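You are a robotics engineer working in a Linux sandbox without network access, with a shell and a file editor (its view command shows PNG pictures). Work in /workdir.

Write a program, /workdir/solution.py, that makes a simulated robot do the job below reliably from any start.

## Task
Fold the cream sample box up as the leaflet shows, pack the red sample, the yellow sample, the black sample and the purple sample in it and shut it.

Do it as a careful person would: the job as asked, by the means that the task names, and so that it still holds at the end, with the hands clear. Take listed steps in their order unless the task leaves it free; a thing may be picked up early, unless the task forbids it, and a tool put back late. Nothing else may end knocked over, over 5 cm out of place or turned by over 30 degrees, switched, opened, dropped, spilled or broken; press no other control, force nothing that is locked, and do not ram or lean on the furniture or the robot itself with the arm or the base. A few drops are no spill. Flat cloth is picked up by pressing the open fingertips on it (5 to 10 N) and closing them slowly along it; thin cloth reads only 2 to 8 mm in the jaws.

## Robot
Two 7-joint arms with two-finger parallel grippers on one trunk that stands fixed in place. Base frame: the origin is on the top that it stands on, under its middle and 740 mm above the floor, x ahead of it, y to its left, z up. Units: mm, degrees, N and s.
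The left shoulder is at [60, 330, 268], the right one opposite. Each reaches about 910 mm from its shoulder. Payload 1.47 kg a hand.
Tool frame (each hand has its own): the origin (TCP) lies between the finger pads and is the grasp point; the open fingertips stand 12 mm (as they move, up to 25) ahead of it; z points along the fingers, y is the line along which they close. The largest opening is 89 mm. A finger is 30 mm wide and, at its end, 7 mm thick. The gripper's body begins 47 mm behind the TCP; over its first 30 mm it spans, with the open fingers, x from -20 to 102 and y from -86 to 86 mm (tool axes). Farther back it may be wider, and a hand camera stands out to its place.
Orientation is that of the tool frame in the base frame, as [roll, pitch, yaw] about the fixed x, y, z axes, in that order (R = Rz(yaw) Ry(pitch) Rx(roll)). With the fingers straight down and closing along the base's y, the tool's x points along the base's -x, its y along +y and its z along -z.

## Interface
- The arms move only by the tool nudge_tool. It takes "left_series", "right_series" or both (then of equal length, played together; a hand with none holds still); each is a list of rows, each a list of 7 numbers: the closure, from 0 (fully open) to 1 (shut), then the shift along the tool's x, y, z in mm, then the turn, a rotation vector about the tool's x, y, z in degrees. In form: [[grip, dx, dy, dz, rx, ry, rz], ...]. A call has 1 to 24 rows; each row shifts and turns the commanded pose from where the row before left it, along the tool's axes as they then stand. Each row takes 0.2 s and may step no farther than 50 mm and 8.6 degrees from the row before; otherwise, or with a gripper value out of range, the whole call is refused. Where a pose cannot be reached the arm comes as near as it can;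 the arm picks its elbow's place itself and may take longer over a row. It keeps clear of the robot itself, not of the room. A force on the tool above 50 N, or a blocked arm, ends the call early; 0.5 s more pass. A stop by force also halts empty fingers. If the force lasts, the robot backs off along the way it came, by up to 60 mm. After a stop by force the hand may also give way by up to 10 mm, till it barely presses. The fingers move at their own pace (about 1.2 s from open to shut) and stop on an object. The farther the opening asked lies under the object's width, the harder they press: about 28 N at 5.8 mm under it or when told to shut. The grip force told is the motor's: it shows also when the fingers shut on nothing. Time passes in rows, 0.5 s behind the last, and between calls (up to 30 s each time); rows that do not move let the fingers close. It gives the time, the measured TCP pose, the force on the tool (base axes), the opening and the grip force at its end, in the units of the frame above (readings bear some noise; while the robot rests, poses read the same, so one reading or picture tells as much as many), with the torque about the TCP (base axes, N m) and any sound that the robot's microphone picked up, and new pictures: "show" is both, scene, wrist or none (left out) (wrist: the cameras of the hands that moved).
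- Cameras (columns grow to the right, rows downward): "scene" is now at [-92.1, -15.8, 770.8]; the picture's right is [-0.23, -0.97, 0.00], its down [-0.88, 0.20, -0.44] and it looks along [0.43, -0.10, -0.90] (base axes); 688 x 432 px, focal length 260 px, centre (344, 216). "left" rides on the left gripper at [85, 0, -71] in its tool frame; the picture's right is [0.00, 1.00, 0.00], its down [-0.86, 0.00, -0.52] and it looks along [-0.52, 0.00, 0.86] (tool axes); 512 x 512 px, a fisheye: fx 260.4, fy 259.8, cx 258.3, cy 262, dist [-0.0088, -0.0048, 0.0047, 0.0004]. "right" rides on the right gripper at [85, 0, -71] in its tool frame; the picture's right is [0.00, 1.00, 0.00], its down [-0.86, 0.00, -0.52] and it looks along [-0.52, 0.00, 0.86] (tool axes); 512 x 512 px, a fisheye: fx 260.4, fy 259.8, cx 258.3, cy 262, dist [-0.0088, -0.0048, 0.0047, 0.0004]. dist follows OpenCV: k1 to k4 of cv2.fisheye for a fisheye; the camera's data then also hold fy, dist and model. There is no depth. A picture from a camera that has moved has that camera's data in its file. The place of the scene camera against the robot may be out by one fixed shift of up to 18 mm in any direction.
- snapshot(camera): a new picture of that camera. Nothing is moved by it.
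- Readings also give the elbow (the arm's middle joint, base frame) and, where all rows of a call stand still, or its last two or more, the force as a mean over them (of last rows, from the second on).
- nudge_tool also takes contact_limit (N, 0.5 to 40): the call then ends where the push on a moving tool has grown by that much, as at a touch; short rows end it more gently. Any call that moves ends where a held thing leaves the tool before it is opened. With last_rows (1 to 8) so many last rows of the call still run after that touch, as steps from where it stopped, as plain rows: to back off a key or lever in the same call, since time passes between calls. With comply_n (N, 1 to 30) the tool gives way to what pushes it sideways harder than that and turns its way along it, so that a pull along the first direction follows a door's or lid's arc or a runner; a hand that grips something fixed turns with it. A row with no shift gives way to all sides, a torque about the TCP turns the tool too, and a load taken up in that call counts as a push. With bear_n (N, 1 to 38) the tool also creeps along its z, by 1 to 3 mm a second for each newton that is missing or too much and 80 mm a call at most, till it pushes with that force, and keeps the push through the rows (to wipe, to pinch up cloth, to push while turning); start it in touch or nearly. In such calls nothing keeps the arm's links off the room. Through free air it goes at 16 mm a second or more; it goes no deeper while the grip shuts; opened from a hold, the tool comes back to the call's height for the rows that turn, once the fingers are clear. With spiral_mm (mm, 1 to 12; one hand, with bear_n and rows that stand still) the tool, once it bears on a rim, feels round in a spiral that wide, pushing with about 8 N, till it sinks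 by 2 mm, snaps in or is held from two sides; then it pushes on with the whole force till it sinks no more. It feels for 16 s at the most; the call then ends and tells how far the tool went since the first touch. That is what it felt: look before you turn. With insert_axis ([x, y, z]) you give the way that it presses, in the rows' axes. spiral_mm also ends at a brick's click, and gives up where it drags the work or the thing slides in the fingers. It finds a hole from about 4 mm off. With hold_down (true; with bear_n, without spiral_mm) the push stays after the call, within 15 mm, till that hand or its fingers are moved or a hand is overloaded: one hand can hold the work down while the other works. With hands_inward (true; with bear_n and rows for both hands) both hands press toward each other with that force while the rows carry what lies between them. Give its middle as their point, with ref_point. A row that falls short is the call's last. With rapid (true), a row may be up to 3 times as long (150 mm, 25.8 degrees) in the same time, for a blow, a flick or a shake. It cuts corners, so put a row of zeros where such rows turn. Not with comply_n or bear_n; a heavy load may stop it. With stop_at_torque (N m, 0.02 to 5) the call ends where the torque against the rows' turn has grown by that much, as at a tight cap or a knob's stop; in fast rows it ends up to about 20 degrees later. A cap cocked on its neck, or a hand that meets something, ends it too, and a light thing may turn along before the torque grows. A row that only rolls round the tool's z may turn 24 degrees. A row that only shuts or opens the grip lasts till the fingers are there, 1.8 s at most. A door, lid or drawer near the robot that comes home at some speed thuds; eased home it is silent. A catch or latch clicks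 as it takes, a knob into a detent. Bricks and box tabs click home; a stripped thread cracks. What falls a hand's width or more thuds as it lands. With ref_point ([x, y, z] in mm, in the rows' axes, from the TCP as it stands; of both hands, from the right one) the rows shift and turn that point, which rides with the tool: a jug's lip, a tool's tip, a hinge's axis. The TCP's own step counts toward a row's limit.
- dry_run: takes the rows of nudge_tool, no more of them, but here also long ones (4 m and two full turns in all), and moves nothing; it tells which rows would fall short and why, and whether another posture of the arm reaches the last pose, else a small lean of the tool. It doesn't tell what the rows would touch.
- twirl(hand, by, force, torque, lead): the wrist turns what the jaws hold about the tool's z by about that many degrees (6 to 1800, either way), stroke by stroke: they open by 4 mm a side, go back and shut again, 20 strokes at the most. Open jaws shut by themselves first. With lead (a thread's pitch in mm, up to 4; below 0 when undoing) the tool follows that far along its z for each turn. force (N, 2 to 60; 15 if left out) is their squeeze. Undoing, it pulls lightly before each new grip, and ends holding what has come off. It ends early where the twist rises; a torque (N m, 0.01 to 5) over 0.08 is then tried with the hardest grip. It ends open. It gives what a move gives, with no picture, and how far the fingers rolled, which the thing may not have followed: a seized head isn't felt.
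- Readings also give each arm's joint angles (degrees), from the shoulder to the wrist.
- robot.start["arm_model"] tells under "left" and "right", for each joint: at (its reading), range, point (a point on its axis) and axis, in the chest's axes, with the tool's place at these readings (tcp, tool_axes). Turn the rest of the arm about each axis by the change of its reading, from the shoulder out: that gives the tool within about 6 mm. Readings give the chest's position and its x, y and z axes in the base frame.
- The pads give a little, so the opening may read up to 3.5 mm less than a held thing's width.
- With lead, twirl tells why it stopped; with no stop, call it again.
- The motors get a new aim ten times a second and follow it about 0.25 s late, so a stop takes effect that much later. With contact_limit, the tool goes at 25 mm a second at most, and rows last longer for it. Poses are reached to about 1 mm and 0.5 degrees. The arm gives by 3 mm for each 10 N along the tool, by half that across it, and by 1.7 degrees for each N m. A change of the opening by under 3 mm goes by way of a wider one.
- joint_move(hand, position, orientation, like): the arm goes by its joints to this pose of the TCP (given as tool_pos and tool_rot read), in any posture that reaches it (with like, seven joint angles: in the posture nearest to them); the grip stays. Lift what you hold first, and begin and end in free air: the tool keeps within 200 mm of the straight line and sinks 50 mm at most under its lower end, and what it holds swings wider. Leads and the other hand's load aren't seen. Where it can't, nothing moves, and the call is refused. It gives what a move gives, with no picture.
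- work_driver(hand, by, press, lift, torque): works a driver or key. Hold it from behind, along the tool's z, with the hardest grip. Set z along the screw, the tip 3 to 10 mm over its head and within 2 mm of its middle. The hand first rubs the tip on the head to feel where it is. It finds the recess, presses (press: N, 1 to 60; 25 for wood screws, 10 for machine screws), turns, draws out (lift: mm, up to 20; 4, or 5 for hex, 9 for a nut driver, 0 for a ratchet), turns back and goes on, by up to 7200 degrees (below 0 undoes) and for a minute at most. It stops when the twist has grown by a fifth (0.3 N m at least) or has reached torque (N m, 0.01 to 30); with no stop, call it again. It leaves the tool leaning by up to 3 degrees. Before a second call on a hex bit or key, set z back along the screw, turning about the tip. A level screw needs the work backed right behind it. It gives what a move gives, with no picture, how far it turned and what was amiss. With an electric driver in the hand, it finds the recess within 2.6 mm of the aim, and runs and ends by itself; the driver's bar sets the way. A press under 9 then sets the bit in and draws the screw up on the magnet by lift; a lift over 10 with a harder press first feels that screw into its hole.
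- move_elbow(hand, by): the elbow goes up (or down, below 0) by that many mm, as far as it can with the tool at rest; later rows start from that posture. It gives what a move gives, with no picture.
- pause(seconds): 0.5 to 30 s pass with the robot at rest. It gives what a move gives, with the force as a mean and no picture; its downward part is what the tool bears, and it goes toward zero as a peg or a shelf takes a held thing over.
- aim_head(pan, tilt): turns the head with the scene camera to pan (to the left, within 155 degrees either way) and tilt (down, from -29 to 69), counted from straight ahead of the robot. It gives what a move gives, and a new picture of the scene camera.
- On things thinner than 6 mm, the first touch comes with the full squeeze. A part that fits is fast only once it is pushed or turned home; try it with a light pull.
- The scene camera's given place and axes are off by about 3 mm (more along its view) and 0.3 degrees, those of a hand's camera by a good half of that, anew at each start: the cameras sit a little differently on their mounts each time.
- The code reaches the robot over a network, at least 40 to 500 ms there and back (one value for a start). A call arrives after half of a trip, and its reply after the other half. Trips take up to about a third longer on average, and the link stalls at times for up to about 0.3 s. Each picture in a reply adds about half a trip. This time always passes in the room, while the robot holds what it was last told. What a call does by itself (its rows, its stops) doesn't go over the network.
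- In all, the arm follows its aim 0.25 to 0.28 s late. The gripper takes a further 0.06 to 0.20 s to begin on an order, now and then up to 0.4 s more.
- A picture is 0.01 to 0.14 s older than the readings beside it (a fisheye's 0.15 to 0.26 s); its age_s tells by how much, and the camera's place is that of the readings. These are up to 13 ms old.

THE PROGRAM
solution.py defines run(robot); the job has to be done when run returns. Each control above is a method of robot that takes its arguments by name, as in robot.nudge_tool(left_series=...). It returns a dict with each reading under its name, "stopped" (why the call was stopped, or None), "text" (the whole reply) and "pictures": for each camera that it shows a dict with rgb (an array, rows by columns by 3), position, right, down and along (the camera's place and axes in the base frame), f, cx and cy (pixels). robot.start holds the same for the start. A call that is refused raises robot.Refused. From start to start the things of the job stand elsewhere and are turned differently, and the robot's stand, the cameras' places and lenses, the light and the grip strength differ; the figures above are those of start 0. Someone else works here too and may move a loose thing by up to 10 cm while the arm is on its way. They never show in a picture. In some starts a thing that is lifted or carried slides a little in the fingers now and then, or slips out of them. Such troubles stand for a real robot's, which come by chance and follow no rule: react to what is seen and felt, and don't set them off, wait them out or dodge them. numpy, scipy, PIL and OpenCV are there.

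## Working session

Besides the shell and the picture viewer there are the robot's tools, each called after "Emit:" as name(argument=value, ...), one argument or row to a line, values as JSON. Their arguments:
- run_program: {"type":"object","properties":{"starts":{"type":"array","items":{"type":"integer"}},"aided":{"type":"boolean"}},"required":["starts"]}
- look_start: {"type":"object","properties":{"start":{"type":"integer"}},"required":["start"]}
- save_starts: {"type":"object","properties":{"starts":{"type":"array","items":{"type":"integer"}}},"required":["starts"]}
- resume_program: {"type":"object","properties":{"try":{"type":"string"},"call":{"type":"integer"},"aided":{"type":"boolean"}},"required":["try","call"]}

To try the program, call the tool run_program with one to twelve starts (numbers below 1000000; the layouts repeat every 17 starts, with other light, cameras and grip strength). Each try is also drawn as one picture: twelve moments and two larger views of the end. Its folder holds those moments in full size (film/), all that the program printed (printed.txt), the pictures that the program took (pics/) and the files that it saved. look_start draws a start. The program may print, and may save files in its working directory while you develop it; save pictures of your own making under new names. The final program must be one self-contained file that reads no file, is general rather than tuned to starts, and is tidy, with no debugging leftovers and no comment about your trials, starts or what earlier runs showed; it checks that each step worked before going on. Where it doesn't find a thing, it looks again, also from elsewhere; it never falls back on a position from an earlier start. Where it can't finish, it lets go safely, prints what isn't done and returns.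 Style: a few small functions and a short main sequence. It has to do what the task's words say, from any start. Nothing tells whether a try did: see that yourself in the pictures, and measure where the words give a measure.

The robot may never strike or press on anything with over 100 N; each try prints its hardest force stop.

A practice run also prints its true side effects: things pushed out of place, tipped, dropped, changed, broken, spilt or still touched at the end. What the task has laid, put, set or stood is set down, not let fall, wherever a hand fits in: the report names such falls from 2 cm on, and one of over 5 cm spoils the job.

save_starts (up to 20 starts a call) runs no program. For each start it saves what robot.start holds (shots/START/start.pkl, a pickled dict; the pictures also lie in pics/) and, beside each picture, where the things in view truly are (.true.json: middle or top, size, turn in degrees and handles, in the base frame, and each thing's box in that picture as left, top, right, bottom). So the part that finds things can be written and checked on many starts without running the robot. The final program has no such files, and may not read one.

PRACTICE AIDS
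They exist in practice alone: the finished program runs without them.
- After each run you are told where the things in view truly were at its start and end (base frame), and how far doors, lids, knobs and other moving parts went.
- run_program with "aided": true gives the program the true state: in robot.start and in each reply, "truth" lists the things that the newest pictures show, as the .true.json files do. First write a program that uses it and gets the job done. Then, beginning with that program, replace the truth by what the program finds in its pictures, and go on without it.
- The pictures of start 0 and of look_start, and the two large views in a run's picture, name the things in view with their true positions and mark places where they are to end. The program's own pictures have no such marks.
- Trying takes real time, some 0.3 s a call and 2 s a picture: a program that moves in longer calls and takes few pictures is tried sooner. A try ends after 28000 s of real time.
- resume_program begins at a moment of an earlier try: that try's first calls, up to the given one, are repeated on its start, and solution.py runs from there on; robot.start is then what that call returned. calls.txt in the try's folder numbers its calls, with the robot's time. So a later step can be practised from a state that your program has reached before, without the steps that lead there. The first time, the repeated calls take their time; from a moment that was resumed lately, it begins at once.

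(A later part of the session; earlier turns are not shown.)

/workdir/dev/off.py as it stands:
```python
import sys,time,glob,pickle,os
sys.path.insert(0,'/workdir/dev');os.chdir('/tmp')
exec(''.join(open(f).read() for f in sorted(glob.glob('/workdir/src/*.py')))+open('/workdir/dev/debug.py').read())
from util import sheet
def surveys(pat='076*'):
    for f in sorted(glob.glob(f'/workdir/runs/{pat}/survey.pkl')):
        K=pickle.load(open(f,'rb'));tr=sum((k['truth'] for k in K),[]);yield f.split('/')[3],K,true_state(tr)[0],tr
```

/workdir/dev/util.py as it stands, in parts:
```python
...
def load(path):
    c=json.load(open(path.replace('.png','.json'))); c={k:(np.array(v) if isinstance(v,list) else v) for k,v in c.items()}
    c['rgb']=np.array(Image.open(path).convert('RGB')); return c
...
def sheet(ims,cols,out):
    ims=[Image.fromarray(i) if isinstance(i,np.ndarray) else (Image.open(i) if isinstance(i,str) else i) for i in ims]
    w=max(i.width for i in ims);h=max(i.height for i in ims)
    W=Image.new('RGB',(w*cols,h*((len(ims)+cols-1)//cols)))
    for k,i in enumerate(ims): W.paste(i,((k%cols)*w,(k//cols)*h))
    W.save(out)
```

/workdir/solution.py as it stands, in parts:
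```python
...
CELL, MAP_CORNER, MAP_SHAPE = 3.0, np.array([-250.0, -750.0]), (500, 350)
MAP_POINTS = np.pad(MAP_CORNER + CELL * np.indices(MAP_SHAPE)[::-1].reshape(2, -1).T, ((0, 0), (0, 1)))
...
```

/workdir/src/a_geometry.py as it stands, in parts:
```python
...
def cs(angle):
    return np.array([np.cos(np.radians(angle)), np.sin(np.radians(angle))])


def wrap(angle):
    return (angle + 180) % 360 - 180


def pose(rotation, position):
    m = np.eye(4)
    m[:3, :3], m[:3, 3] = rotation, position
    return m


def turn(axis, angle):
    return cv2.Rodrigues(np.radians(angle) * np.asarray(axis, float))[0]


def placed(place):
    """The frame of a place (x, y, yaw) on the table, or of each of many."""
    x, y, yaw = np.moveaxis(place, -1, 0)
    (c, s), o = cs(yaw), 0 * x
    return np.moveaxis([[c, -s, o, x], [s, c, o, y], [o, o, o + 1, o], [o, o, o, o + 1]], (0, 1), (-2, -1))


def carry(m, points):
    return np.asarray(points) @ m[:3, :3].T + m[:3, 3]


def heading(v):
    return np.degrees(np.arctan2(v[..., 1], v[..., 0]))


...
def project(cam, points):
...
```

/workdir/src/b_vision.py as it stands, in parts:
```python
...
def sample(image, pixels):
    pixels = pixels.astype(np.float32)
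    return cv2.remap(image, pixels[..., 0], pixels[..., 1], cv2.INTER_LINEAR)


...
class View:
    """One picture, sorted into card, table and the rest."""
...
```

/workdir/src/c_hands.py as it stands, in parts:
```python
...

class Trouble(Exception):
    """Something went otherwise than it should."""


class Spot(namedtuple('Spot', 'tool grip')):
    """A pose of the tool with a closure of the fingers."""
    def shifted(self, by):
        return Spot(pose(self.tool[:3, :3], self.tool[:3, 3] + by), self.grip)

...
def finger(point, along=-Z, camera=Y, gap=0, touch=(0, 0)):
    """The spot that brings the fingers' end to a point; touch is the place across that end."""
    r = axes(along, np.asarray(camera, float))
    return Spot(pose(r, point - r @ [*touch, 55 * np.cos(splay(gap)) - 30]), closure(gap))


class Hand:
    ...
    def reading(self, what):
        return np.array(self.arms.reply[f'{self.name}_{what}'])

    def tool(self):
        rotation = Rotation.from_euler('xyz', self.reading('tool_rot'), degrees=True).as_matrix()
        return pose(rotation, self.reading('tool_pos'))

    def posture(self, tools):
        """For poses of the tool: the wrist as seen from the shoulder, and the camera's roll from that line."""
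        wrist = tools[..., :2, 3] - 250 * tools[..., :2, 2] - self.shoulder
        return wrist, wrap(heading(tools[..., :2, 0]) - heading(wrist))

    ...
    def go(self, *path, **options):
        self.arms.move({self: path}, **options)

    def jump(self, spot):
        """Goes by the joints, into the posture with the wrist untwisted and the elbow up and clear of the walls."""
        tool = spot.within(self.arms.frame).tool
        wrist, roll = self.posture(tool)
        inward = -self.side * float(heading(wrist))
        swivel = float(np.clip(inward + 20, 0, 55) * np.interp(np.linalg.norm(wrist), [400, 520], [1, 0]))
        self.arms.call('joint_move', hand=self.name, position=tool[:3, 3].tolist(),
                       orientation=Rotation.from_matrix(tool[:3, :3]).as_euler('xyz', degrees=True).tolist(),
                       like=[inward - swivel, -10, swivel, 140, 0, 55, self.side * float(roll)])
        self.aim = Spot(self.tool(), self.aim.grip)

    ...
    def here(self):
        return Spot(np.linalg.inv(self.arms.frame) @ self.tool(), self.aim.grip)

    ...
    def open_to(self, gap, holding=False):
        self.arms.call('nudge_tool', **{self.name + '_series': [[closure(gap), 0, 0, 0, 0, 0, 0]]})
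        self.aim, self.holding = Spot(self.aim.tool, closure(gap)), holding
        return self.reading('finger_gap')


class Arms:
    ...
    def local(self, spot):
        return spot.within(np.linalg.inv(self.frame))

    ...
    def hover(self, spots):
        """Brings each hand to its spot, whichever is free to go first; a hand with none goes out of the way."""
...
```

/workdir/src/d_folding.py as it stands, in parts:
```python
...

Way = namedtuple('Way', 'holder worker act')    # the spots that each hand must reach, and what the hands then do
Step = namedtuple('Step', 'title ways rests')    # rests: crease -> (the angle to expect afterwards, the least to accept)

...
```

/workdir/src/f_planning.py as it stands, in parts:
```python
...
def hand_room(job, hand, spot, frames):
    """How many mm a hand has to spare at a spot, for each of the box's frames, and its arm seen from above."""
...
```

```bash
cd /workdir; ls runs/076_start0 shots | head -60; cat /tmp/v4.py; cat dev/util.py; sed -n '/DEV ONLY/,$p' runs/076_start0/solution.py 2>/dev/null | tail -40
```

```text
runs/076_start0:
calls.txt
film
film.png
log.txt
pics
printed.txt
solution.py
survey.pkl

shots:
0
1
10
11
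12
13
14
15
16
2
3
4
5
6
7
8
9
exec(open('/workdir/dev/off.py').read())
for name,K,true,tr in surveys():
    V=[View(k['name'],k['pic']) for k in K]
    p=search_box(V[:1],np.array([250.,0,0]),{},300,range(0,360,6));p=search_box(V,p,{},30,(-4,0,4));t=time.time()
    p,_,off,d=fit_box(V,p,{},['scene','left','right']);e=p-true;e[2]=wrap(e[2])
    print(name,'err',e,round(d,2),{k:v for k,v in off.items()},round(time.time()-t,2))
    for cal in(0,1):
        o=[]
        for k,v in zip(K[1:],V[1:]):
            if cal:v=View(k['name'],corrected(k['pic'],off[k['name']]))
            q,_,_,d=fit_box([v],true+[3,-3,1],{});o.append(f'{(q-true)}{d:.1f}')
        print('   ',*o)
from lib0 import *
import json,glob
from PIL import Image
def load(path):
    c=json.load(open(path.replace('.png','.json'))); c={k:(np.array(v) if isinstance(v,list) else v) for k,v in c.items()}
    c['rgb']=np.array(Image.open(path).convert('RGB')); return c
def tri(obs):
    A=np.zeros((3,3));b=np.zeros(3)
    for cam,uv in obs:
        v=rays(cam,uv)[0];M=np.eye(3)-np.outer(v,v);A+=M;b+=M@cam['position']
    return np.linalg.solve(A,b)
def ortho(cam,o,ex,ey,w,h,s=1.0):
    u,v=np.meshgrid(np.arange(int(w*s))/s,np.arange(int(h*s))/s)
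    P=np.asarray(o)+u.reshape(-1,1)*ex+v.reshape(-1,1)*ey
    uv=project(cam,P).astype(np.float32).reshape(u.shape+(2,))
    return cv2.remap(cam['rgb'],uv[...,0],uv[...,1],cv2.INTER_CUBIC)
def sheet(ims,cols,out):
    ims=[Image.fromarray(i) if isinstance(i,np.ndarray) else (Image.open(i) if isinstance(i,str) else i) for i in ims]
    w=max(i.width for i in ims);h=max(i.height for i in ims)
    W=Image.new('RGB',(w*cols,h*((len(ims)+cols-1)//cols)))
    for k,i in enumerate(ims): W.paste(i,((k%cols)*w,(k//cols)*h))
    W.save(out)
    def __init__(s,robot,n=0):
        s._r=robot;s.start=robot.start;s.Refused=robot.Refused;s.n=n;s.truth=None;s.t0=time.time();s.time=0;s.job=None
    def __getattr__(s,name):
        def call(**kw):
            short={k[0] if k.endswith('series') else k:(len(v) if k.endswith('series') else np.round(v).tolist() if isinstance(v,list) else v) for k,v in kw.items()}
            try: r=getattr(s._r,name)(**kw)
            except s.Refused as e:
                s.n+=1;log(f'#{s.n} {name} {short} REFUSED {e}');raise
            s.n+=1;s.time=r.get('time',s.time)
            if r.get('truth'): s.truth=r['truth']
            log(f'#{s.n} {name} {short} t={s.time} {r.get("stopped") or ""}')
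            if name not in('snapshot','dry_run'):
                B=np.linalg.inv(s.job.frame) if s.job else np.eye(4)
                for h in('left','right'):
                    if h+'_tool_pos' in r and (h+'_series' in kw or kw.get('hand')==h or np.linalg.norm(r[h+'_force'])>2.5):
                        R=Rotation.from_euler('xyz',r[h+'_tool_rot'],degrees=True).as_matrix()
                        log(f"    {h[0]} tip{carry(B,r[h+'_tool_pos']+24.4*R[:,2])} F{B[:3,:3]@r[h+'_force']} g{r[h+'_finger_gap']}/{r[h+'_finger_force']} q{np.round(r[h+'_joint angles']).astype(int)}")
                for l in r['text'].split('\n'):
                    if any(k in l for k in('heard','out of reach','leant')): log('    | '+l[:300])
                if r.get('truth'):
                    p,f=true_state(r['truth']);log('      T',p,fstr(f))
            return r
        return call
def run(robot):
    robot=Logged(robot);a=Arms(robot);a.park();K=[]
    def snap(c):
        r=robot.snapshot(camera=c);K.append(dict(name=c,pic=r['pictures'][c],truth=r['truth']));return View(c,r['pictures'][c])
    p=search_box([snap('scene')],np.array([250.,0,0]),{},300,range(0,360,6))
    c=np.array([np.clip(p[0],260,400),np.clip(p[1],-90,90)])
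    for h in a.hands:
        for roll,z in((-115,210),(0,150),(115,210))[::1 if h.posture(h.tool())[1]<0 else -1]:
            h.jump(finger((*c,z),camera=(*cs(heading(c-h.shoulder)+roll),0),gap=87));snap(h.name)
        a.park()
    snap('scene');pickle.dump(K,open('survey.pkl','wb'));print(robot.time,time.time()-robot.t0)
    if abs(p[0]-196)<25 and abs(p[1])<30:
        h=a.hands[1];h.open_to(0)
        for tag,(x0,y0),(x1,y1),z,cam in(('out',(300,0),(60,0),0,0),('side',(300,0),(60,0),0,80),('in',(300,0),(60,0),0,-150),('outHi',(300,0),(60,0),200,0),('inHi',(300,0),(60,0),200,-150),('cross',(330,180),(90,180),10,60),('cross2',(330,260),(90,260),10,60),('own',(330,-200),(90,-200),10,60)):
            h.jump(finger((x0,y0,200),camera=(*cs(cam),0)));keep=h.aim
            rows=h.rows([finger((x0,y0,z),camera=(*cs(cam),0))],500)+h.rows([finger((x1,y1,z),camera=(*cs(cam),0))],12);h.aim=keep
            r=robot.dry_run(right_series=rows);print(tag,[l for l in r['text'].split('\n') if not l.startswith(('left_','right_','time'))][0][:170])
```

```bash
cd /workdir; cat > /tmp/s1.py <<'E'
exec(open('/workdir/dev/off.py').read())
ims=[]
for name,K,true,tr in surveys():
    S={x['name']:x for x in tr if 'sample' in x['name'] and 'box' not in x['name'] or 'board' in x['name']}
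    if name.endswith('t0'): print(S); print(set(x['name'] for x in tr))
    if len(S)<4: print(name,list(S)); continue
    c=np.mean([x['centre'] for x in S.values()],0)
    best=sorted(K,key=lambda k:np.linalg.norm(project(k['pic'],c[None])[0]-[256,256])+(1000 if k['name']=='scene' else 0))
    for k in [best[0],best[1],K[-1]]:
        u,v=project(k['pic'],c[None])[0];w=200 if k['name']!='scene' else 100
        ims.append(cv2.resize(cv2.getRectSubPix(k['pic']['rgb'],(w,w),(float(u),float(v))),(300,300),interpolation=cv2.INTER_CUBIC))
sheet(ims,6,'/tmp/s.png')
E
python3 /tmp/s1.py
```

```text
{'red sample': {'name': 'red sample', 'centre': [190.0, 189.0, 18.0], 'size': [42.0, 42.0, 20.0], 'yaw': -34.0, 'tilt': 0, 'foot_top_z': [8.0, 28.0]}, 'yellow sample': {'name': 'yellow sample', 'centre': [253.0, 147.0, 18.0], 'size': [42.0, 42.0, 20.0], 'yaw': -34.0, 'tilt': 0, 'foot_top_z': [8.0, 28.0]}, 'black sample': {'name': 'black sample', 'centre': [232.0, 252.0, 18.0], 'size': [42.0, 42.0, 20.0], 'yaw': -34.0, 'tilt': 0, 'foot_top_z': [8.0, 28.0]}, 'purple sample': {'name': 'purple sample', 'centre': [295.0, 210.0, 18.0], 'size': [42.0, 42.0, 20.0], 'yaw': -34.0, 'tilt': 0, 'foot_top_z': [8.0, 28.0]}, 'sample board': {'name': 'sample board', 'centre': [242.0, 200.0, 4.0], 'size': [150.0, 150.0, 8.0], 'yaw': -34.0, 'tilt': 0, 'foot_top_z': [0.0, 8.0]}}
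{'cream sample box left back ear', 'yellow sample', 'cream sample box lid flap', 'red sample', 'cream sample box lid', 'cream sample box right side', 'cream sample box left lid wing', 'cream sample box right lid wing', 'cream sample box', 'cream sample box inside', 'cream sample box back wall', 'sample board', 'purple sample', 'cream sample box inner wall', 'cream sample box front wall', 'cream sample box left front ear', 'cream sample box wall top', 'black sample', 'cream sample box right front ear', 'cream sample box left side', 'cream sample box right back ear'}
```

View /tmp/s.png

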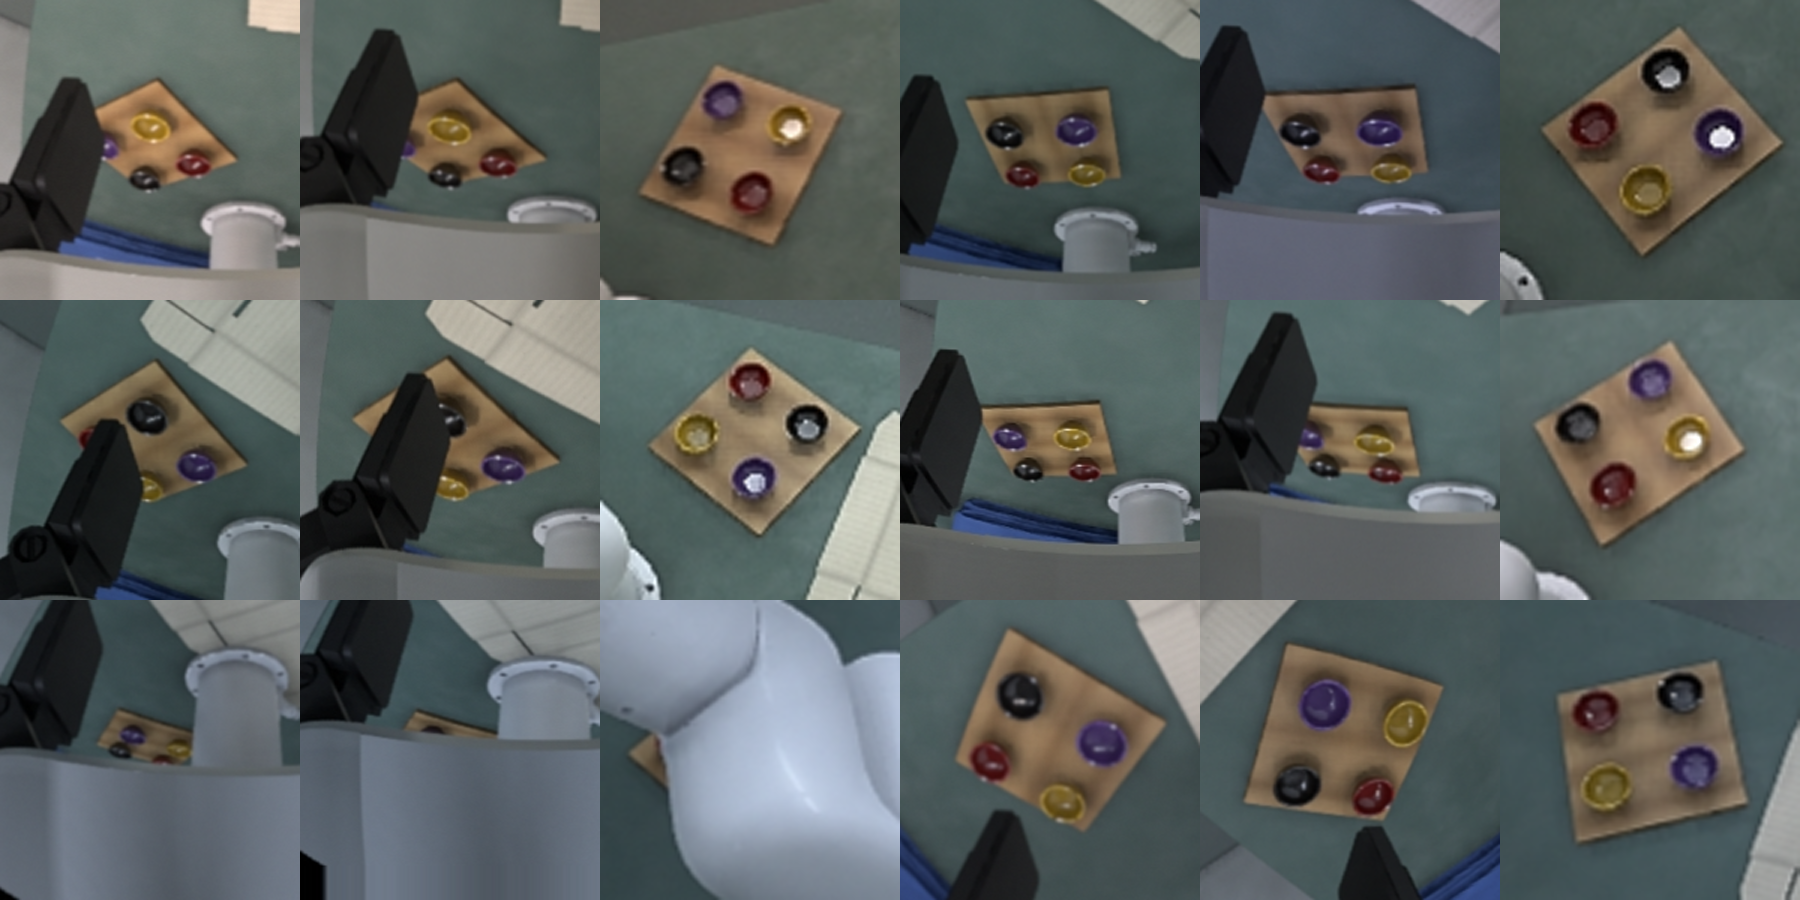

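```bash
cd /workdir; cat dev/data.py; cat > /tmp/s2.py <<'E'
exec(open('/workdir/dev/off.py').read())
import json
def cases():
    for name,K,true,tr in surveys():
        for k in K: yield name,k['name'],k['pic'],k['truth']
    for s in range(17):
        st=pickle.load(open(f'/workdir/shots/{s}/start.pkl','rb'))
        for c,p in st['pictures'].items():
            f=glob.glob(f'/workdir/shots/{s}/**/*{c}*.true.json',recursive=True)[0];t=json.load(open(f))
            yield f's{s}',c,p,t if isinstance(t,list) else t.get('things',t)
if __name__=='__main__':
  R={}
  for name,c,pic,tr in cases():
    v=View(c,pic)
    for x in tr:
        if x['name'].endswith(' sample') or 'board' in x['name']:
            a=np.arange(0,360,15);r=14 if 'board' not in x['name'] else 12
            p=np.array([*x['centre'][:2],28 if r==14 else 8])+np.column_stack([r*cs(a).T,0*a]);px=project(pic,p)[None]
            if np.linalg.norm(p[0]-v.eye)>900:continue
            R.setdefault(x['name'],[]).append((*np.median(sample(v.tint,px)[0],0),np.median(sample(v.light,px))))
  np.set_printoptions(precision=2)
  for k,v in R.items(): print(k,len(v),'\n',np.percentile(v,[10,25,50,75,90],axis=0).T)
  W=np.zeros((600,1200,3),np.uint8)+255
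  col={'red':(255,0,0),'yel':(200,180,0),'bla':(0,0,0),'pur':(150,0,200),'sam':(0,160,0)}
  for k,v in R.items():
    for a,b,l in v:
        cv2.circle(W,(int(100+a*200),int(400-b*200)),3,col[k[:3]],-1);cv2.circle(W,(int(700+a*200),int(200-l*150)),3,col[k[:3]],-1)
  sheet([W],1,'/tmp/s.png')
E
python3 /tmp/s2.py
```

```text
import pickle,glob,json,numpy as np
def shots():
    for i in range(17):
        s=pickle.load(open(f'/workdir/shots/{i}/start.pkl','rb'));tr={}
        for c in('scene','left','right'):
            for t in json.load(open(f'/workdir/shots/{i}/pics/000_{c}.true.json'))['things']: tr[t['name']]=t
        yield i,s,tr
def kept(pat):
    for f in sorted(glob.glob(f'/workdir/runs/{pat}')):
        d=pickle.load(open(f,'rb'));d['file']=f;d['tr']={t['name']:t for t in d['truth']};yield d
red sample 88 
 [[ 0.14  0.44  0.8   1.26  1.45]
 [-0.11 -0.05  0.    0.03  0.05]
 [-2.66 -1.56 -1.09 -0.37  0.  ]]
yellow sample 90 
 [[ 0.33  0.37  0.39  0.42  0.43]
 [-1.24 -1.13 -0.82 -0.39 -0.21]
 [-0.15 -0.04  0.    0.11  0.25]]
black sample 91 
 [[ 0.13  0.19  0.22  0.26  0.31]
 [-0.12 -0.01  0.02  0.05  0.07]
 [-2.05 -1.65 -1.2  -0.41  0.  ]]
purple sample 92 
 [[ 0.02  0.36  0.44  0.54  0.57]
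 [ 0.    0.12  0.55  0.75  0.8 ]
 [-1.13 -1.02 -0.81 -0.08  0.  ]]
sample board 56 
 [[ 0.36  0.37  0.39  0.41  0.41]
 [-0.33 -0.31 -0.26 -0.21 -0.2 ]
 [ 0.1   0.14  0.23  0.3   0.38]]
```

View /tmp/s.png

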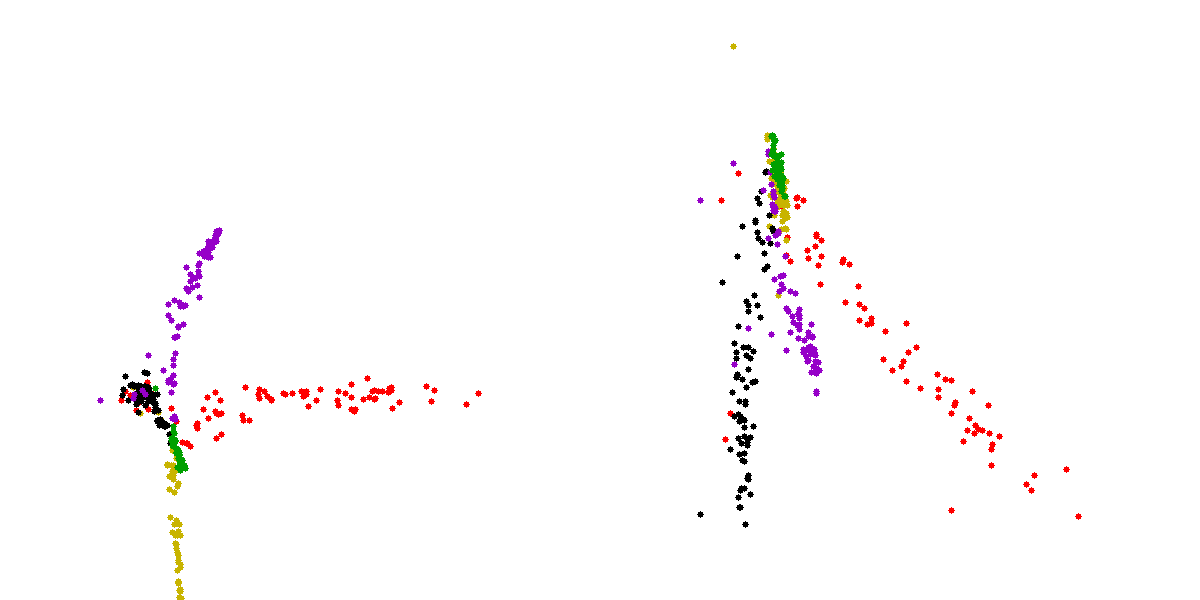

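```bash
cd /workdir; python3 - <<'E'
import sys;sys.path.insert(0,'dev')
from util import sheet
sheet([f'shots/{i}/pics/000_scene.png' for i in (5,7,9,2)],2,'/tmp/s.png')
import json
for i in range(17):
    t={}
    for c in('scene','left','right'):
        for x in json.load(open(f'shots/{i}/pics/000_{c}.true.json'))['things']: t[x['name']]=x
    print(i,[(k,v.get('centre'),v.get('size'),v.get('yaw')) for k,v in t.items() if 'sample' not in k])
E
```

```text
0 []
1 []
2 []
3 []
4 []
5 [('folded blue work t-shirt', [206.0, -559.0, 9.0], [286.0, 372.0, 20.0], -91.0)]
6 [('folded blue work t-shirt', [674.0, 541.0, 9.0], [286.0, 372.0, 20.0], 44.0)]
7 [('blue work t-shirt', [592.0, -533.0, 48.0], None, None), ('white laundry tub', [600.0, -555.0, 45.0], [300.0, 240.0, 90.0], -90.0), ('folded blue work t-shirt', [189.0, -564.0, 29.0], [286.0, 372.0, 20.0], -89.0)]
8 []
9 [('folded blue work t-shirt', [533.0, 399.0, 9.0], [286.0, 372.0, 20.0], 44.0)]
10 []
11 [('folded blue work t-shirt', [144.0, 609.0, 9.0], [286.0, 372.0, 20.0], 89.0)]
12 []
13 [('folded blue work t-shirt', [144.0, 709.0, 9.0], [286.0, 372.0, 20.0], 89.0)]
14 [('folded blue work t-shirt', [144.0, 609.0, 9.0], [286.0, 372.0, 20.0], 89.0)]
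15 [('blue work t-shirt', [453.0, 866.0, 48.0], None, None)]
16 [('folded blue work t-shirt', [162.0, 614.0, 29.0], [286.0, 372.0, 20.0], 91.0)]
```

View /tmp/s.png

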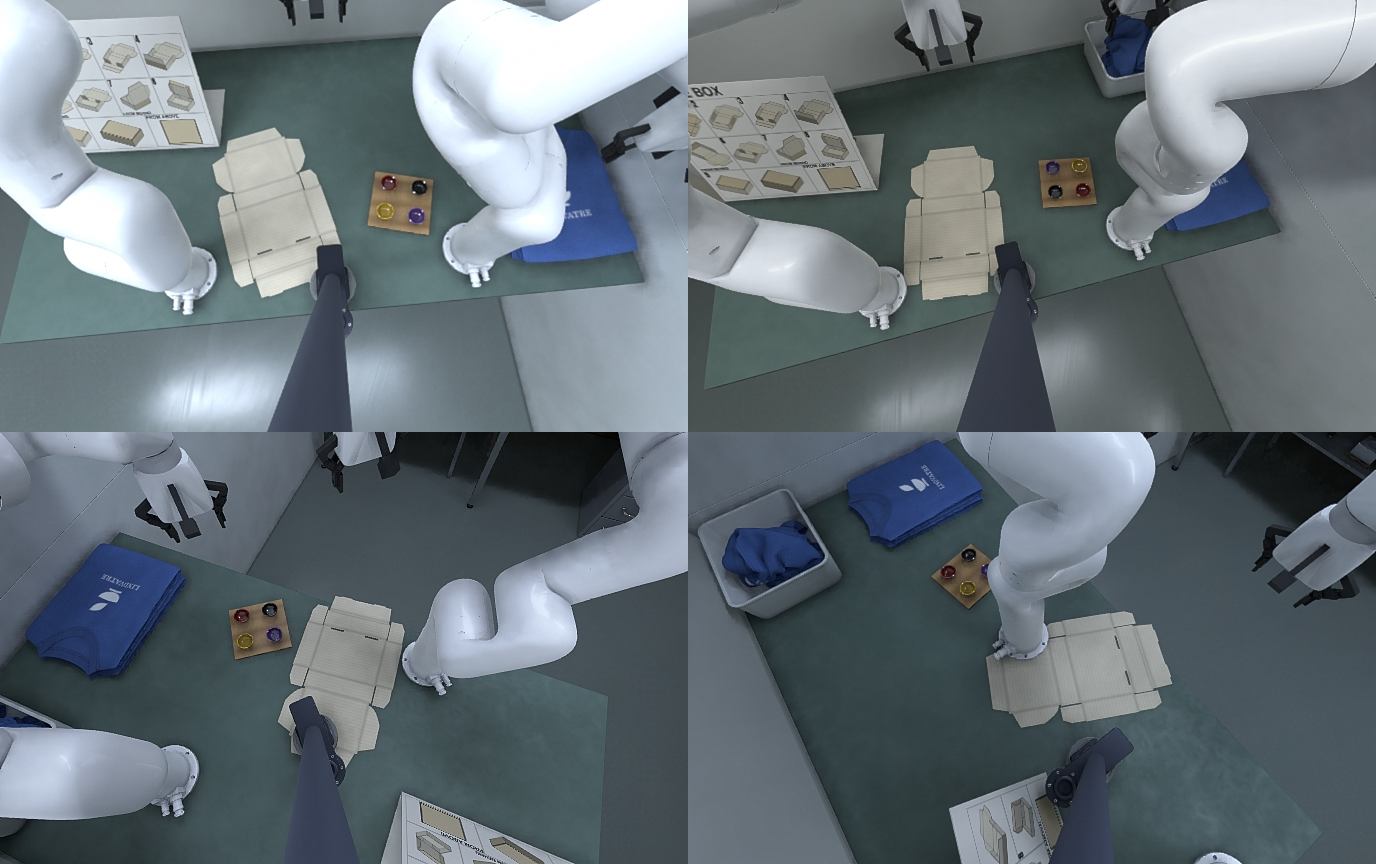

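```bash
cd /workdir; cat > src/e_packing.py <<'E'


# ---------------------------------------------------------------- packing

SLOTS = {'red': (-35, 28), 'yellow': (35, 28), 'black': (-35, -24), 'purple': (35, -24)}    # the samples' places in the box
BOARD, FLOOR = 8, 3    # the heights of the sample board and of the box's floor


def sight_sample(view, colour, near=None):
    """How clearly a picture shows a sample, and the place of its foot."""
    red, blue, light = view.tint[..., 0], view.tint[..., 1], view.light
    glaze = {'red': (red > 0.65) & (abs(blue) < 0.3),
             'yellow': (blue < -0.55) & (abs(red - 0.4) < 0.2),
             'purple': (blue > 0.28) & (red > 0.33),
             'black': (light < -0.8) & (abs(red - 0.22) < 0.18) & (abs(blue) < 0.2)}[colour]
    wood = (abs(red - 0.4) < 0.08) & (abs(blue + 0.3) < 0.17)
    pixels = project(view.cam, MAP_POINTS + 24 * Z).reshape(*MAP_SHAPE, 2)
    radius = CELL * np.hypot(*np.indices((27, 27)) - 13)

    def share(mask, inner, outer):
        ring = np.float32((radius >= inner) & (radius <= outer))
        return cv2.filter2D(sample(np.float32(mask), pixels), -1, ring / ring.sum())

    scores = share(glaze, 8, 20) - 2 * share(glaze, 25, 34)
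    scores *= share(wood + view.card + view.table > 0, 25, 39) > 0.45
    if near is not None:
        scores *= np.linalg.norm(MAP_POINTS[:, :2] - near[:2], axis=1).reshape(MAP_SHAPE) < 130
    best = np.argmax(scores)
    return scores.flat[best], MAP_POINTS[best] + (BOARD if share(wood, 25, 39).flat[best] > 0.3 else FLOOR) * Z


def round_sample(foot, lean, yaw, gap):
    """The spot with the fingers on either side of a sample."""
    r = turn(Z, yaw) @ turn(X, lean)
    return finger(foot + (3 + 15 * abs(r[2, 1])) * Z, r @ -Z, r @ -Y, gap)


def clear_over(job, spot):
    """The spot, raised so that the hand and a sample in it pass over the other samples and the box."""
    rim = job.rim()
    away = np.linalg.norm(rim[:, :2] - (spot.tool[:2, 3] + 20 * spot.tool[:2, 2]), axis=1)
    return spot.shifted(max((rim[:, 2] + 8 - np.interp(away, [55, 85, 130, 160], [0, 55, 55, 200])).max(), 38) * Z)


def pack(job, hand, colour, lean, yaw):
    """Carries a sample to its slot, low over the table, and sets it down there."""
    job.look(hand)
    hand.open_to(64)
    job.hover({hand: job.local(round_sample(job.samples[colour], lean, yaw, 64))})
    foot = job.find_sample(hand, colour)
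    grasp = job.local(round_sample(foot, lean, yaw, 64))
    hand.go(grasp.shifted(45 * Z), step=25)
    hand.go(grasp, step=12)
    if hand.open_to(37, holding=True) < 38:
        raise Trouble('the sample is not between the fingers')
    start = Spot(grasp.shifted(-foot[2] * Z).tool, hand.aim.grip)
    end = Spot(round_sample(np.array([*SLOTS[colour], 0]), lean, 0, 64).tool, hand.aim.grip)
    hand.go(*(clear_over(job, spot) for spot in hand.swing(start, end)), end.shifted(12 * Z), step=25)
    if hand.reading('finger_gap') < 38:
        raise Trouble('the sample has slipped out')
    hand.touch(end.shifted((FLOOR - 1) * Z))
    hand.open_to(58)
    job.samples[colour] = carry(job.frame, [*SLOTS[colour], FLOOR])
    hand.go(hand.here().shifted(60 * Z), step=20)


def packing(job, colour):
    """The step that packs a sample, by the grasps that have most room where it now stands."""
    foot, grasps = job.samples[colour], []
    walls = carry(job.frame, job.rim())
    walls = walls[walls[:, 2] > 15, :2]
    for hand in job.hands:
        for lean in (0, -20, 20):
            yaws = job.place[2] + np.arange(0, 360, 15)
            frames, spot = placed(np.array([(*foot[:2], yaw) for yaw in yaws])), round_sample(BOARD * Z, lean, 0, 64)
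            rooms = hand_room(hand, spot, frames)[0]
            for side in (36, -36):
                tips = frames[:, None, :2, 3] + side * frames[:, None, :2, 0]
                rooms = np.minimum(rooms, 5 * (np.linalg.norm(tips - walls, axis=2).min(1, initial=99) - 14))
            best = np.argmax(rooms)
            grasps.append((rooms[best] - abs(lean) / 2, hand, lean, yaws[best]))
    enough = min(max(room for room, *_ in grasps) - 5, 0)
    ways = [Way([], [round_sample(np.array([*SLOTS[colour], FLOOR]), lean, 0, 64)],
                partial(pack, colour=colour, lean=lean, yaw=yaw), hand)
            for room, hand, lean, yaw in grasps if room >= enough]
    return Step(f'{colour} sample', ways, {})
E
cat > /tmp/s3.py <<'E'
__name__='x'
exec(open('/tmp/s2.py').read())
np.set_printoptions(precision=2)
rows=[]
for name,c,pic,tr in cases():
    v=View(c,pic);t={x['name']:x for x in tr}
    for col in SLOTS:
        sc,p=sight_sample(v,col)
        x=t.get(col+' sample');e=np.linalg.norm(p[:2]-x['centre'][:2]) if x else 999
        rows.append((name,c,col,sc,e,p[2],np.linalg.norm(v.eye-p),p))
for col in SLOTS:
    print(col,'good',np.sort([r[3] for r in rows if r[2]==col and r[4]<30]))
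    print('   err wrist',[(round(r[4],1),int(r[6])) for r in rows if r[2]==col and r[4]<30 and r[1]!='scene' and r[3]>.3])
    print('   notboard',sum(r[5]!=8 for r in rows if r[2]==col and r[4]<30 and r[3]>.3))
    print('   false',[(r[0],r[1],round(float(r[3]),2),r[7][:2].tolist()) for r in rows if r[2]==col and r[4]>=30 and r[3]>.2])
E
python3 /tmp/s3.py 2>&1 | sed 's/np.float64//g'
```

```text
red good [0.02 0.18 0.18 0.24 0.24 0.25 0.28 0.34 0.37 0.48 0.58 0.6  0.61 0.62 0.66 0.67 0.67 0.67 0.68 0.68 0.72 0.73 0.73 0.73 0.75 0.75 0.75 0.78 0.79 0.81 0.81 0.82 0.83
 0.83 0.84 0.84 0.84 0.84 0.85 0.87 0.87 0.88 0.88 0.89 0.89 0.9  0.9  0.92 0.92 0.92 0.93 0.93 0.93 0.94 0.94 0.94 0.94 0.95 0.95 0.95 0.96 0.96 0.96 0.97 0.97 0.97
 0.97 0.97 0.97 0.97 0.97 0.97 0.97 0.98 0.98 0.98 0.98 0.98 0.99 0.99 0.99]
   err wrist [((3.6), 378), ((1.0), 433), ((2.0), 398), ((3.6), 381), ((21.1), 330), ((3.2), 470), ((7.2), 414), ((6.3), 449), ((1.0), 386), ((3.2), 405), ((2.0), 485), ((3.6), 338), ((3.2), 409), ((2.0), 401), ((6.0), 502), ((3.0), 453), ((3.0), 528), ((1.4), 378), ((2.8), 333), ((2.8), 304), ((2.2), 369), ((2.8), 249), ((5.4), 376), ((3.2), 487), ((5.0), 390), ((3.6), 540), ((1.0), 394), ((4.2), 424), ((6.7), 481), ((4.2), 413), ((2.2), 380), ((2.2), 368), ((2.2), 485), ((1.4), 352), ((1.4), 526), ((1.4), 322), ((5.0), 479), ((3.6), 354), ((1.4), 441), ((4.1), 459), ((8.6), 404), ((2.8), 497), ((5.0), 441), ((3.2), 445), ((6.7), 570), ((3.0), 448), ((4.5), 455)]
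   notboard 3
   false []
yellow good [0.13 0.38 0.43 0.44 0.47 0.51 0.51 0.51 0.51 0.52 0.52 0.53 0.54 0.54 0.57 0.58 0.58 0.59 0.63 0.63 0.64 0.64 0.65 0.66 0.71 0.71 0.72 0.72 0.72 0.72 0.73 0.74 0.75
 0.78 0.79 0.8  0.81 0.83 0.83 0.84 0.85 0.86 0.86 0.87 0.88 0.88 0.89 0.89 0.91 0.91 0.92 0.93 0.93 0.93 0.93 0.94 0.94 0.94 0.94 0.95 0.95 0.95 0.95 0.95 0.95 0.95
 0.96 0.96 0.96 0.96 0.96 0.96 0.97 0.97 0.97 0.97 0.97 0.97 0.97 0.97 0.98 0.98 0.98 0.98 0.99 0.99]
   err wrist [((2.0), 337), ((3.2), 385), ((2.0), 377), ((3.6), 362), ((5.0), 290), ((1.0), 426), ((4.5), 386), ((8.1), 429), ((2.2), 386), ((2.8), 377), ((1.4), 344), ((4.1), 469), ((5.0), 360), ((9.2), 424), ((3.2), 415), ((2.0), 405), ((5.0), 461), ((1.0), 371), ((2.0), 430), ((1.0), 402), ((1.0), 381), ((6.1), 329), ((2.0), 465), ((6.7), 640), ((2.2), 351), ((5.1), 328), ((1.4), 303), ((1.4), 341), ((7.1), 250), ((5.1), 375), ((3.2), 450), ((3.6), 437), ((2.2), 415), ((4.1), 536), ((2.2), 395), ((2.0), 465), ((5.8), 475), ((2.2), 379), ((2.2), 378), ((2.0), 381), ((2.0), 450), ((6.3), 514), ((3.2), 357), ((2.2), 528), ((1.4), 332), ((6.4), 441), ((1.4), 356), ((1.0), 408), ((2.0), 497), ((6.3), 398), ((1.0), 470), ((2.0), 472), ((3.2), 432), ((1.0), 376), ((5.8), 387), ((7.2), 520), ((1.0), 458), ((6.3), 494)]
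   notboard 2
   false [('076_start13', 'right', 0.3, [512.0, -450.0]), ('076_start2', 'left', 0.29, [557.0, -501.0]), ('076_start2', 'right', 0.26, [449.0, -474.0]), ('076_start2', 'right', 0.23, [509.0, -396.0])]
black good [0.28 0.31 0.31 0.31 0.33 0.34 0.35 0.35 0.36 0.36 0.36 0.37 0.37 0.41 0.44 0.44 0.45 0.46 0.46 0.46 0.46 0.47 0.47 0.48 0.48 0.49 0.49 0.51 0.51 0.51 0.53 0.55 0.56
 0.56 0.58 0.59 0.6  0.6  0.61 0.61 0.61 0.62 0.62 0.62 0.62 0.63 0.63 0.64 0.64 0.64 0.64 0.65 0.65 0.65 0.66 0.67 0.67 0.68 0.69 0.7  0.71 0.72 0.74 0.74 0.75 0.75
 0.75 0.76 0.77 0.77 0.77 0.78 0.78 0.8  0.82 0.83 0.83 0.84 0.86 0.86]
   err wrist [((3.2), 482), ((2.0), 448), ((1.0), 431), ((3.2), 513), ((2.2), 378), ((4.1), 390), ((5.1), 342), ((5.1), 369), ((5.1), 295), ((2.2), 431), ((1.4), 307), ((2.2), 359), ((4.5), 354), ((4.5), 253), ((2.2), 384), ((8.2), 521), ((5.1), 487), ((5.1), 549), ((7.2), 688), ((1.0), 348), ((3.6), 282), ((2.0), 288), ((1.0), 342), ((3.6), 230), ((6.3), 332), ((3.6), 505), ((2.0), 408), ((2.8), 453), ((2.2), 390), ((3.0), 489), ((0.0), 395), ((2.8), 431), ((5.4), 446), ((2.2), 430), ((2.2), 329), ((6.3), 427), ((4.2), 453), ((0.0), 389), ((1.0), 480), ((1.0), 330), ((6.7), 499), ((0.0), 326), ((2.2), 424), ((2.2), 439), ((1.0), 466), ((4.1), 414), ((4.5), 488), ((2.2), 420), ((4.1), 337), ((7.6), 568), ((1.0), 496), ((3.2), 494), ((1.0), 453)]
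   notboard 0
   false [('076_start0', 'left', 0.34, [26.0, -114.0]), ('076_start0', 'right', 0.31, [77.0, -99.0]), ('076_start13', 'left', 0.31, [83.0, 36.0]), ('076_start14', 'left', 0.36, [44.0, -123.0]), ('076_start14', 'right', 0.31, [392.0, -303.0]), ('076_start14', 'right', 0.33, [101.0, -87.0]), ('076_start2', 'left', 0.33, [728.0, -609.0]), ('076_start2', 'left', 0.29, [284.0, 258.0]), ('076_start2', 'left', 0.26, [698.0, 264.0]), ('076_start2', 'right', 0.32, [662.0, -495.0]), ('s5', 'right', 0.52, [644.0, -138.0]), ('s5', 'left', 0.49, [725.0, -216.0]), ('s7', 'right', 0.39, [677.0, -204.0])]
purple good [0.05 0.21 0.29 0.31 0.38 0.44 0.52 0.53 0.54 0.55 0.58 0.59 0.61 0.61 0.61 0.62 0.62 0.63 0.63 0.64 0.64 0.67 0.68 0.69 0.7  0.71 0.72 0.72 0.73 0.73 0.75 0.75 0.76
 0.79 0.79 0.81 0.82 0.82 0.84 0.87 0.89 0.89 0.9  0.9  0.9  0.91 0.91 0.91 0.91 0.92 0.92 0.92 0.93 0.93 0.93 0.94 0.94 0.94 0.94 0.94 0.95 0.96 0.96 0.96 0.96 0.96
 0.97 0.97 0.97 0.97 0.97 0.97 0.97 0.97 0.97 0.97 0.97 0.97 0.97 0.97 0.98 0.98 0.98 0.98 0.98]
   err wrist [((2.0), 429), ((3.2), 413), ((3.6), 474), ((5.0), 346), ((3.6), 371), ((3.2), 341), ((3.2), 337), ((3.2), 294), ((2.0), 413), ((4.5), 335), ((1.4), 377), ((1.4), 365), ((2.2), 356), ((2.2), 283), ((2.8), 416), ((5.4), 454), ((2.8), 440), ((2.2), 417), ((2.2), 488), ((5.0), 623), ((2.0), 318), ((1.0), 282), ((1.0), 287), ((1.0), 312), ((4.0), 229), ((3.2), 332), ((3.2), 468), ((2.0), 398), ((4.0), 416), ((2.2), 485), ((2.2), 396), ((5.8), 470), ((5.0), 439), ((1.4), 429), ((2.2), 340), ((3.0), 415), ((4.2), 408), ((4.0), 485), ((3.2), 393), ((3.2), 483), ((3.6), 340), ((4.1), 461), ((2.2), 327), ((1.0), 390), ((5.0), 482), ((5.0), 450), ((3.2), 440), ((2.2), 448), ((4.1), 476), ((2.2), 371), ((4.5), 354), ((5.7), 519), ((1.4),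 506), ((0.0), 463), ((3.0), 492)]
   notboard 0
   false []
```

```bash
cd /workdir; python3 - <<'E'
import re
s=open('src/e_packing.py').read()
a=s.index('def sight_sample');b=s.index('def round_sample')
s=s[:a]+'''def sample_fit(view, colour):
    """For each cell of the map, how well a picture shows the sample there, and how well on the board."""
    red, blue, light = view.tint[..., 0], view.tint[..., 1], view.light
    glaze = {'red': (red > 0.65) & (abs(blue) < 0.3),
             'yellow': (blue < -0.55) & (abs(red - 0.4) < 0.2),
             'purple': (blue > 0.28) & (red > 0.33),
             'black': (light < -0.8) & (abs(red - 0.22) < 0.18) & (abs(blue) < 0.2)}[colour]
    wood = (abs(red - 0.4) < 0.08) & (abs(blue + 0.3) < 0.17)
    pixels = project(view.cam, MAP_POINTS + 24 * Z).reshape(*MAP_SHAPE, 2)
    radius = CELL * np.hypot(*np.indices((27, 27)) - 13)

    def share(mask, inner, outer):
        ring = np.float32((radius >= inner) & (radius <= outer))
        return cv2.filter2D(sample(np.float32(mask), pixels), -1, ring / ring.sum())

    fit = np.maximum(share(glaze, 8, 20) - 2 * share(glaze, 25, 34) - 0.2, 0)
    fit *= share(wood + view.card + view.table > 0, 25, 39) > 0.45
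    return fit.ravel(), (fit * share(wood, 25, 39)).ravel()


def sight_sample(views, colour, near=None):
    """The place of a sample's foot, or None."""
    fit, on_board = np.sum([sample_fit(view, colour) for view in views], axis=0)
    if near is not None:
        fit *= np.linalg.norm(MAP_POINTS - near, axis=1) < 130
    k = np.argmax(fit + 3 * on_board * (fit > 0))
    if fit[k] > 0.15:
        return MAP_POINTS[k] + (BOARD if on_board[k] > 0.3 * fit[k] else FLOOR) * Z


'''+s[b:]
open('src/e_packing.py','w').write(s)

s=open('src/d_folding.py').read()
s=s.replace("Way = namedtuple('Way', 'holder worker act')    # the spots that each hand must reach, and what the hands then do",
"# A way gives the spots that each hand must reach, what the hands then do, and the worker if only one will do.\nWay = namedtuple('Way', 'holder worker act hand', defaults=[None])")
s=s.replace("Step = namedtuple('Step', 'title ways rests')    # rests: crease -> (the angle to expect afterwards, the least to accept)",
"# A step's rests give for each of its creases the angle to expect afterwards and the least to accept.\nStep = namedtuple('Step', 'title ways rests')")
open('src/d_folding.py','w').write(s)

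s=open('src/c_hands.py').read()
s=s.replace('''    def jump(self, spot):''','''    def touch(self, spot):
        """Goes slowly toward a spot, till it is there or meets something."""
        try:
            self.go(spot, step=2, contact_limit=4)
        except Trouble:
            pass

    def swing(self, start, end):
        """Spots between two that lean alike, in an arc round the shoulder and with the wrist within its range."""
        tools = self.arms.frame @ [start.tool, end.tool]
        wrists, rolls = self.posture(tools)
        sweep, reaches = wrap(np.diff(heading(wrists))[0]), np.linalg.norm(wrists, axis=1)
        for share in np.linspace(0, 1, 25):
            r = turn(Z, share * (sweep + rolls[1] - rolls[0])) @ tools[0, :3, :3]
            wrist = np.interp(share, [0, 1], reaches) * cs(heading(wrists[0]) + share * sweep)
            yield self.arms.local(Spot(pose(r, [*(self.shoulder + wrist + WRIST * r[:2, 2]), start.tool[2, 3]]), start.grip))

    def jump(self, spot):''')
s=s.replace("- 250 * tools[..., :2, 2]","- WRIST * tools[..., :2, 2]")
s=s.replace('''class Trouble(Exception):''','''WRIST = 250    # how far behind the TCP the wrist's middle lies


class Trouble(Exception):''')
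open('src/c_hands.py','w').write(s)
E
python3 - <<'E'
import pickle,numpy as np
s=pickle.load(open('/workdir/shots/0/start.pkl','rb'))
print(s.keys());print(s['arm_model']['left'])
E
cat runs/049*/log.txt 2>/dev/null | head -5; grep -rh "heard" runs/*/printed.txt | sort | uniq -c | sort -rn | head; grep -rhi "left the tool\|left the\b" runs/*/printed.txt runs/*/calls.txt | head -5
```

```text
dict_keys(['stopped', 'text', 'time', 'left_tool_pos', 'left_tool_rot', 'left_force', 'left_moment', 'left_finger_gap', 'left_finger_force', 'left_joint angles', 'left_elbow', 'right_tool_pos', 'right_tool_rot', 'right_force', 'right_moment', 'right_finger_gap', 'right_finger_force', 'right_joint angles', 'right_elbow', 'chest position', 'chest axes', 'head pan, tilt', 'pictures', 'arm_model'])
{'at': [-42.51, -11.03, 35.84, 116.16, 6.73, 72.95, 170.83], 'range': [[-175.0, 175.0], [-116.0, 118.0], [-175.0, 175.0], [-3.0, 181.0], [-175.0, 175.0], [-95.0, 178.0], [-175.0, 175.0]], 'point': [[60.0, 330.0, 0.0], [60.0, 330.0, 0.0], [18.7, 292.1, 287.6], [70.2, 297.7, 295.8], [417.2, 344.4, 268.8], [417.2, 344.4, 268.8], [492.2, 356.5, 171.8]], 'axis': [[0.0, 0.0, -1.0], [-0.6757, 0.7372, 0.0], [0.1411, 0.1293, -0.9815], [-0.1242, 0.9859, 0.1121], [-0.9438, -0.1522, 0.2934], [-0.1592, 0.9872, 0.0], [0.0003, 0.0, 1.0]], 'slides': [False, False, False, False, False, False, False], 'tcp': [492.2, 356.5, 22.0], 'tool_axes': [[-1.0, 0.0001, 0.0003], [0.0001, 1.0, 0.0], [-0.0003, 0.0, -1.0]]}
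#1 snapshot {'camera': 'right'} t=None STOP=None
#2 nudge_tool {'right_series': 1} t=265.7 STOP=None
    l [251.8, 146.7, 73.3] [163.3, 0.0, -5.3] F[-3.5, 12.4, 28.1] g0.0 q[88.4, -63.8, -77.4, 171.0, -67.2, 50.2, 70.2]
    r [233.8, 11.0, 27.9] [180.0, 0.3, 85.0] F[-0.1, -1.1, 5.8] g10.7 q[43.7, 8.2, 18.5, 146.9, -6.3, 25.8, -17.4]
    | right joints allow a turn about the tool's z of: [200.0, -200.0]
      1 up l [-148.6  -34.1  106. ] e [0. 0. 0.] F [-0.   0.2  0.5] fw=89.6 iw=92.4 ls=89.1 rs=89.2 wt=88.2  heard: click, click
lift r [  -1.4 -128.4   12.1] e [0. 0. 0.] F [-0.6 -0.2  1.6] b=([303.0, 67.0, 1.0], -94.0, 0) fw=-0.0 iw=0.4 lfe=79.0 ls=81.3 rfe=81.1 rs=82.7 wt=0.2 stopped in row 4 (right hand): the held thing left the tool; the commanded pose is now the
down r [ -4.7 -61.9  44.9] e [0. 0. 0.] F [ 1.5 -2.7  3.9] b=([302.0, 66.0, 1.0], -94.0, 0) fw=90.7 iw=27.8 lfe=91.9 ls=82.8 rfe=91.6 rs=83.5 wt=20.6 stopped in row 2 (right hand): the held thing left the tool; the commanded pose is now the
down2 r [  1.7 -63.5   6.8] e [0. 0. 0.] F [-0.2  1.9  0. ] fw=90.5 iw=119.5 lfe=90.0 ls=87.9 rfe=90.0 rs=88.0 wt=59.0 stopped in row 3 (right hand): the held thing left the tool; the commanded pose is now the
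free r [ -2.2 -60.1  34.8] e [0. 0. 0.] F [ 1.7 -0.4  5.6] fw=87.5 iw=44.6 lfe=89.4 ls=89.7 rs=90.1 wt=87.0 stopped in row 3 (right hand): the held thing left the tool; the commanded pose is now the
down1 r [ -1.1 -66.   27.3] e [0. 0. 0.] F [ 0.1 -1.5 -0.6] fw=87.5 iw=12.5 lfe=89.1 ls=81.6 rfe=89.3 rs=85.6 wt=6.0 stopped in row 5 (right hand): the held thing left the tool; the commanded pose is now the
```

```bash
cd /workdir; grep -rhoE "STOP=[^N].*" runs/*/log.txt | cut -c1-260| sed 's/[0-9]\+/N/g' | sort | uniq -c | sort -rn | head -12; grep -rh "held thing" runs/*/log.txt | head -3 | cut -c1-400
```

```text
      7 STOP=stopped in row N (right hand): the force on the tool passed its limit at N N (the readings are from after the stop); the commanded pose is now the measured one
      6 STOP=stopped in row N (right hand): the held thing left the tool; the commanded pose is now the measured one
      5 STOP=stopped in row N (left hand): the force on the tool passed its limit at N N (the readings are from after the stop); the commanded pose is now the measured one
      4 STOP=stopped in row N (left hand): the arm was blocked (forearm on something outside); the commanded pose is now the measured one
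      1 STOP=stopped in row N (right hand): the arm was blocked (forearm on something outside); the commanded pose is now the measured one
      1 STOP=stopped in row N (left hand): the arm was blocked; the commanded pose is now the measured one
#11 nudge_tool {'right_series': 15} t=221.5 STOP=stopped in row 4 (right hand): the held thing left the tool; the commanded pose is now the measured one
    | stopped in row 4 (right hand): the held thing left the tool; the commanded pose is now the measured one
#8 nudge_tool {'right_series': 4} t=245.8 STOP=stopped in row 2 (right hand): the held thing left the tool; the commanded pose is now the measured one
```

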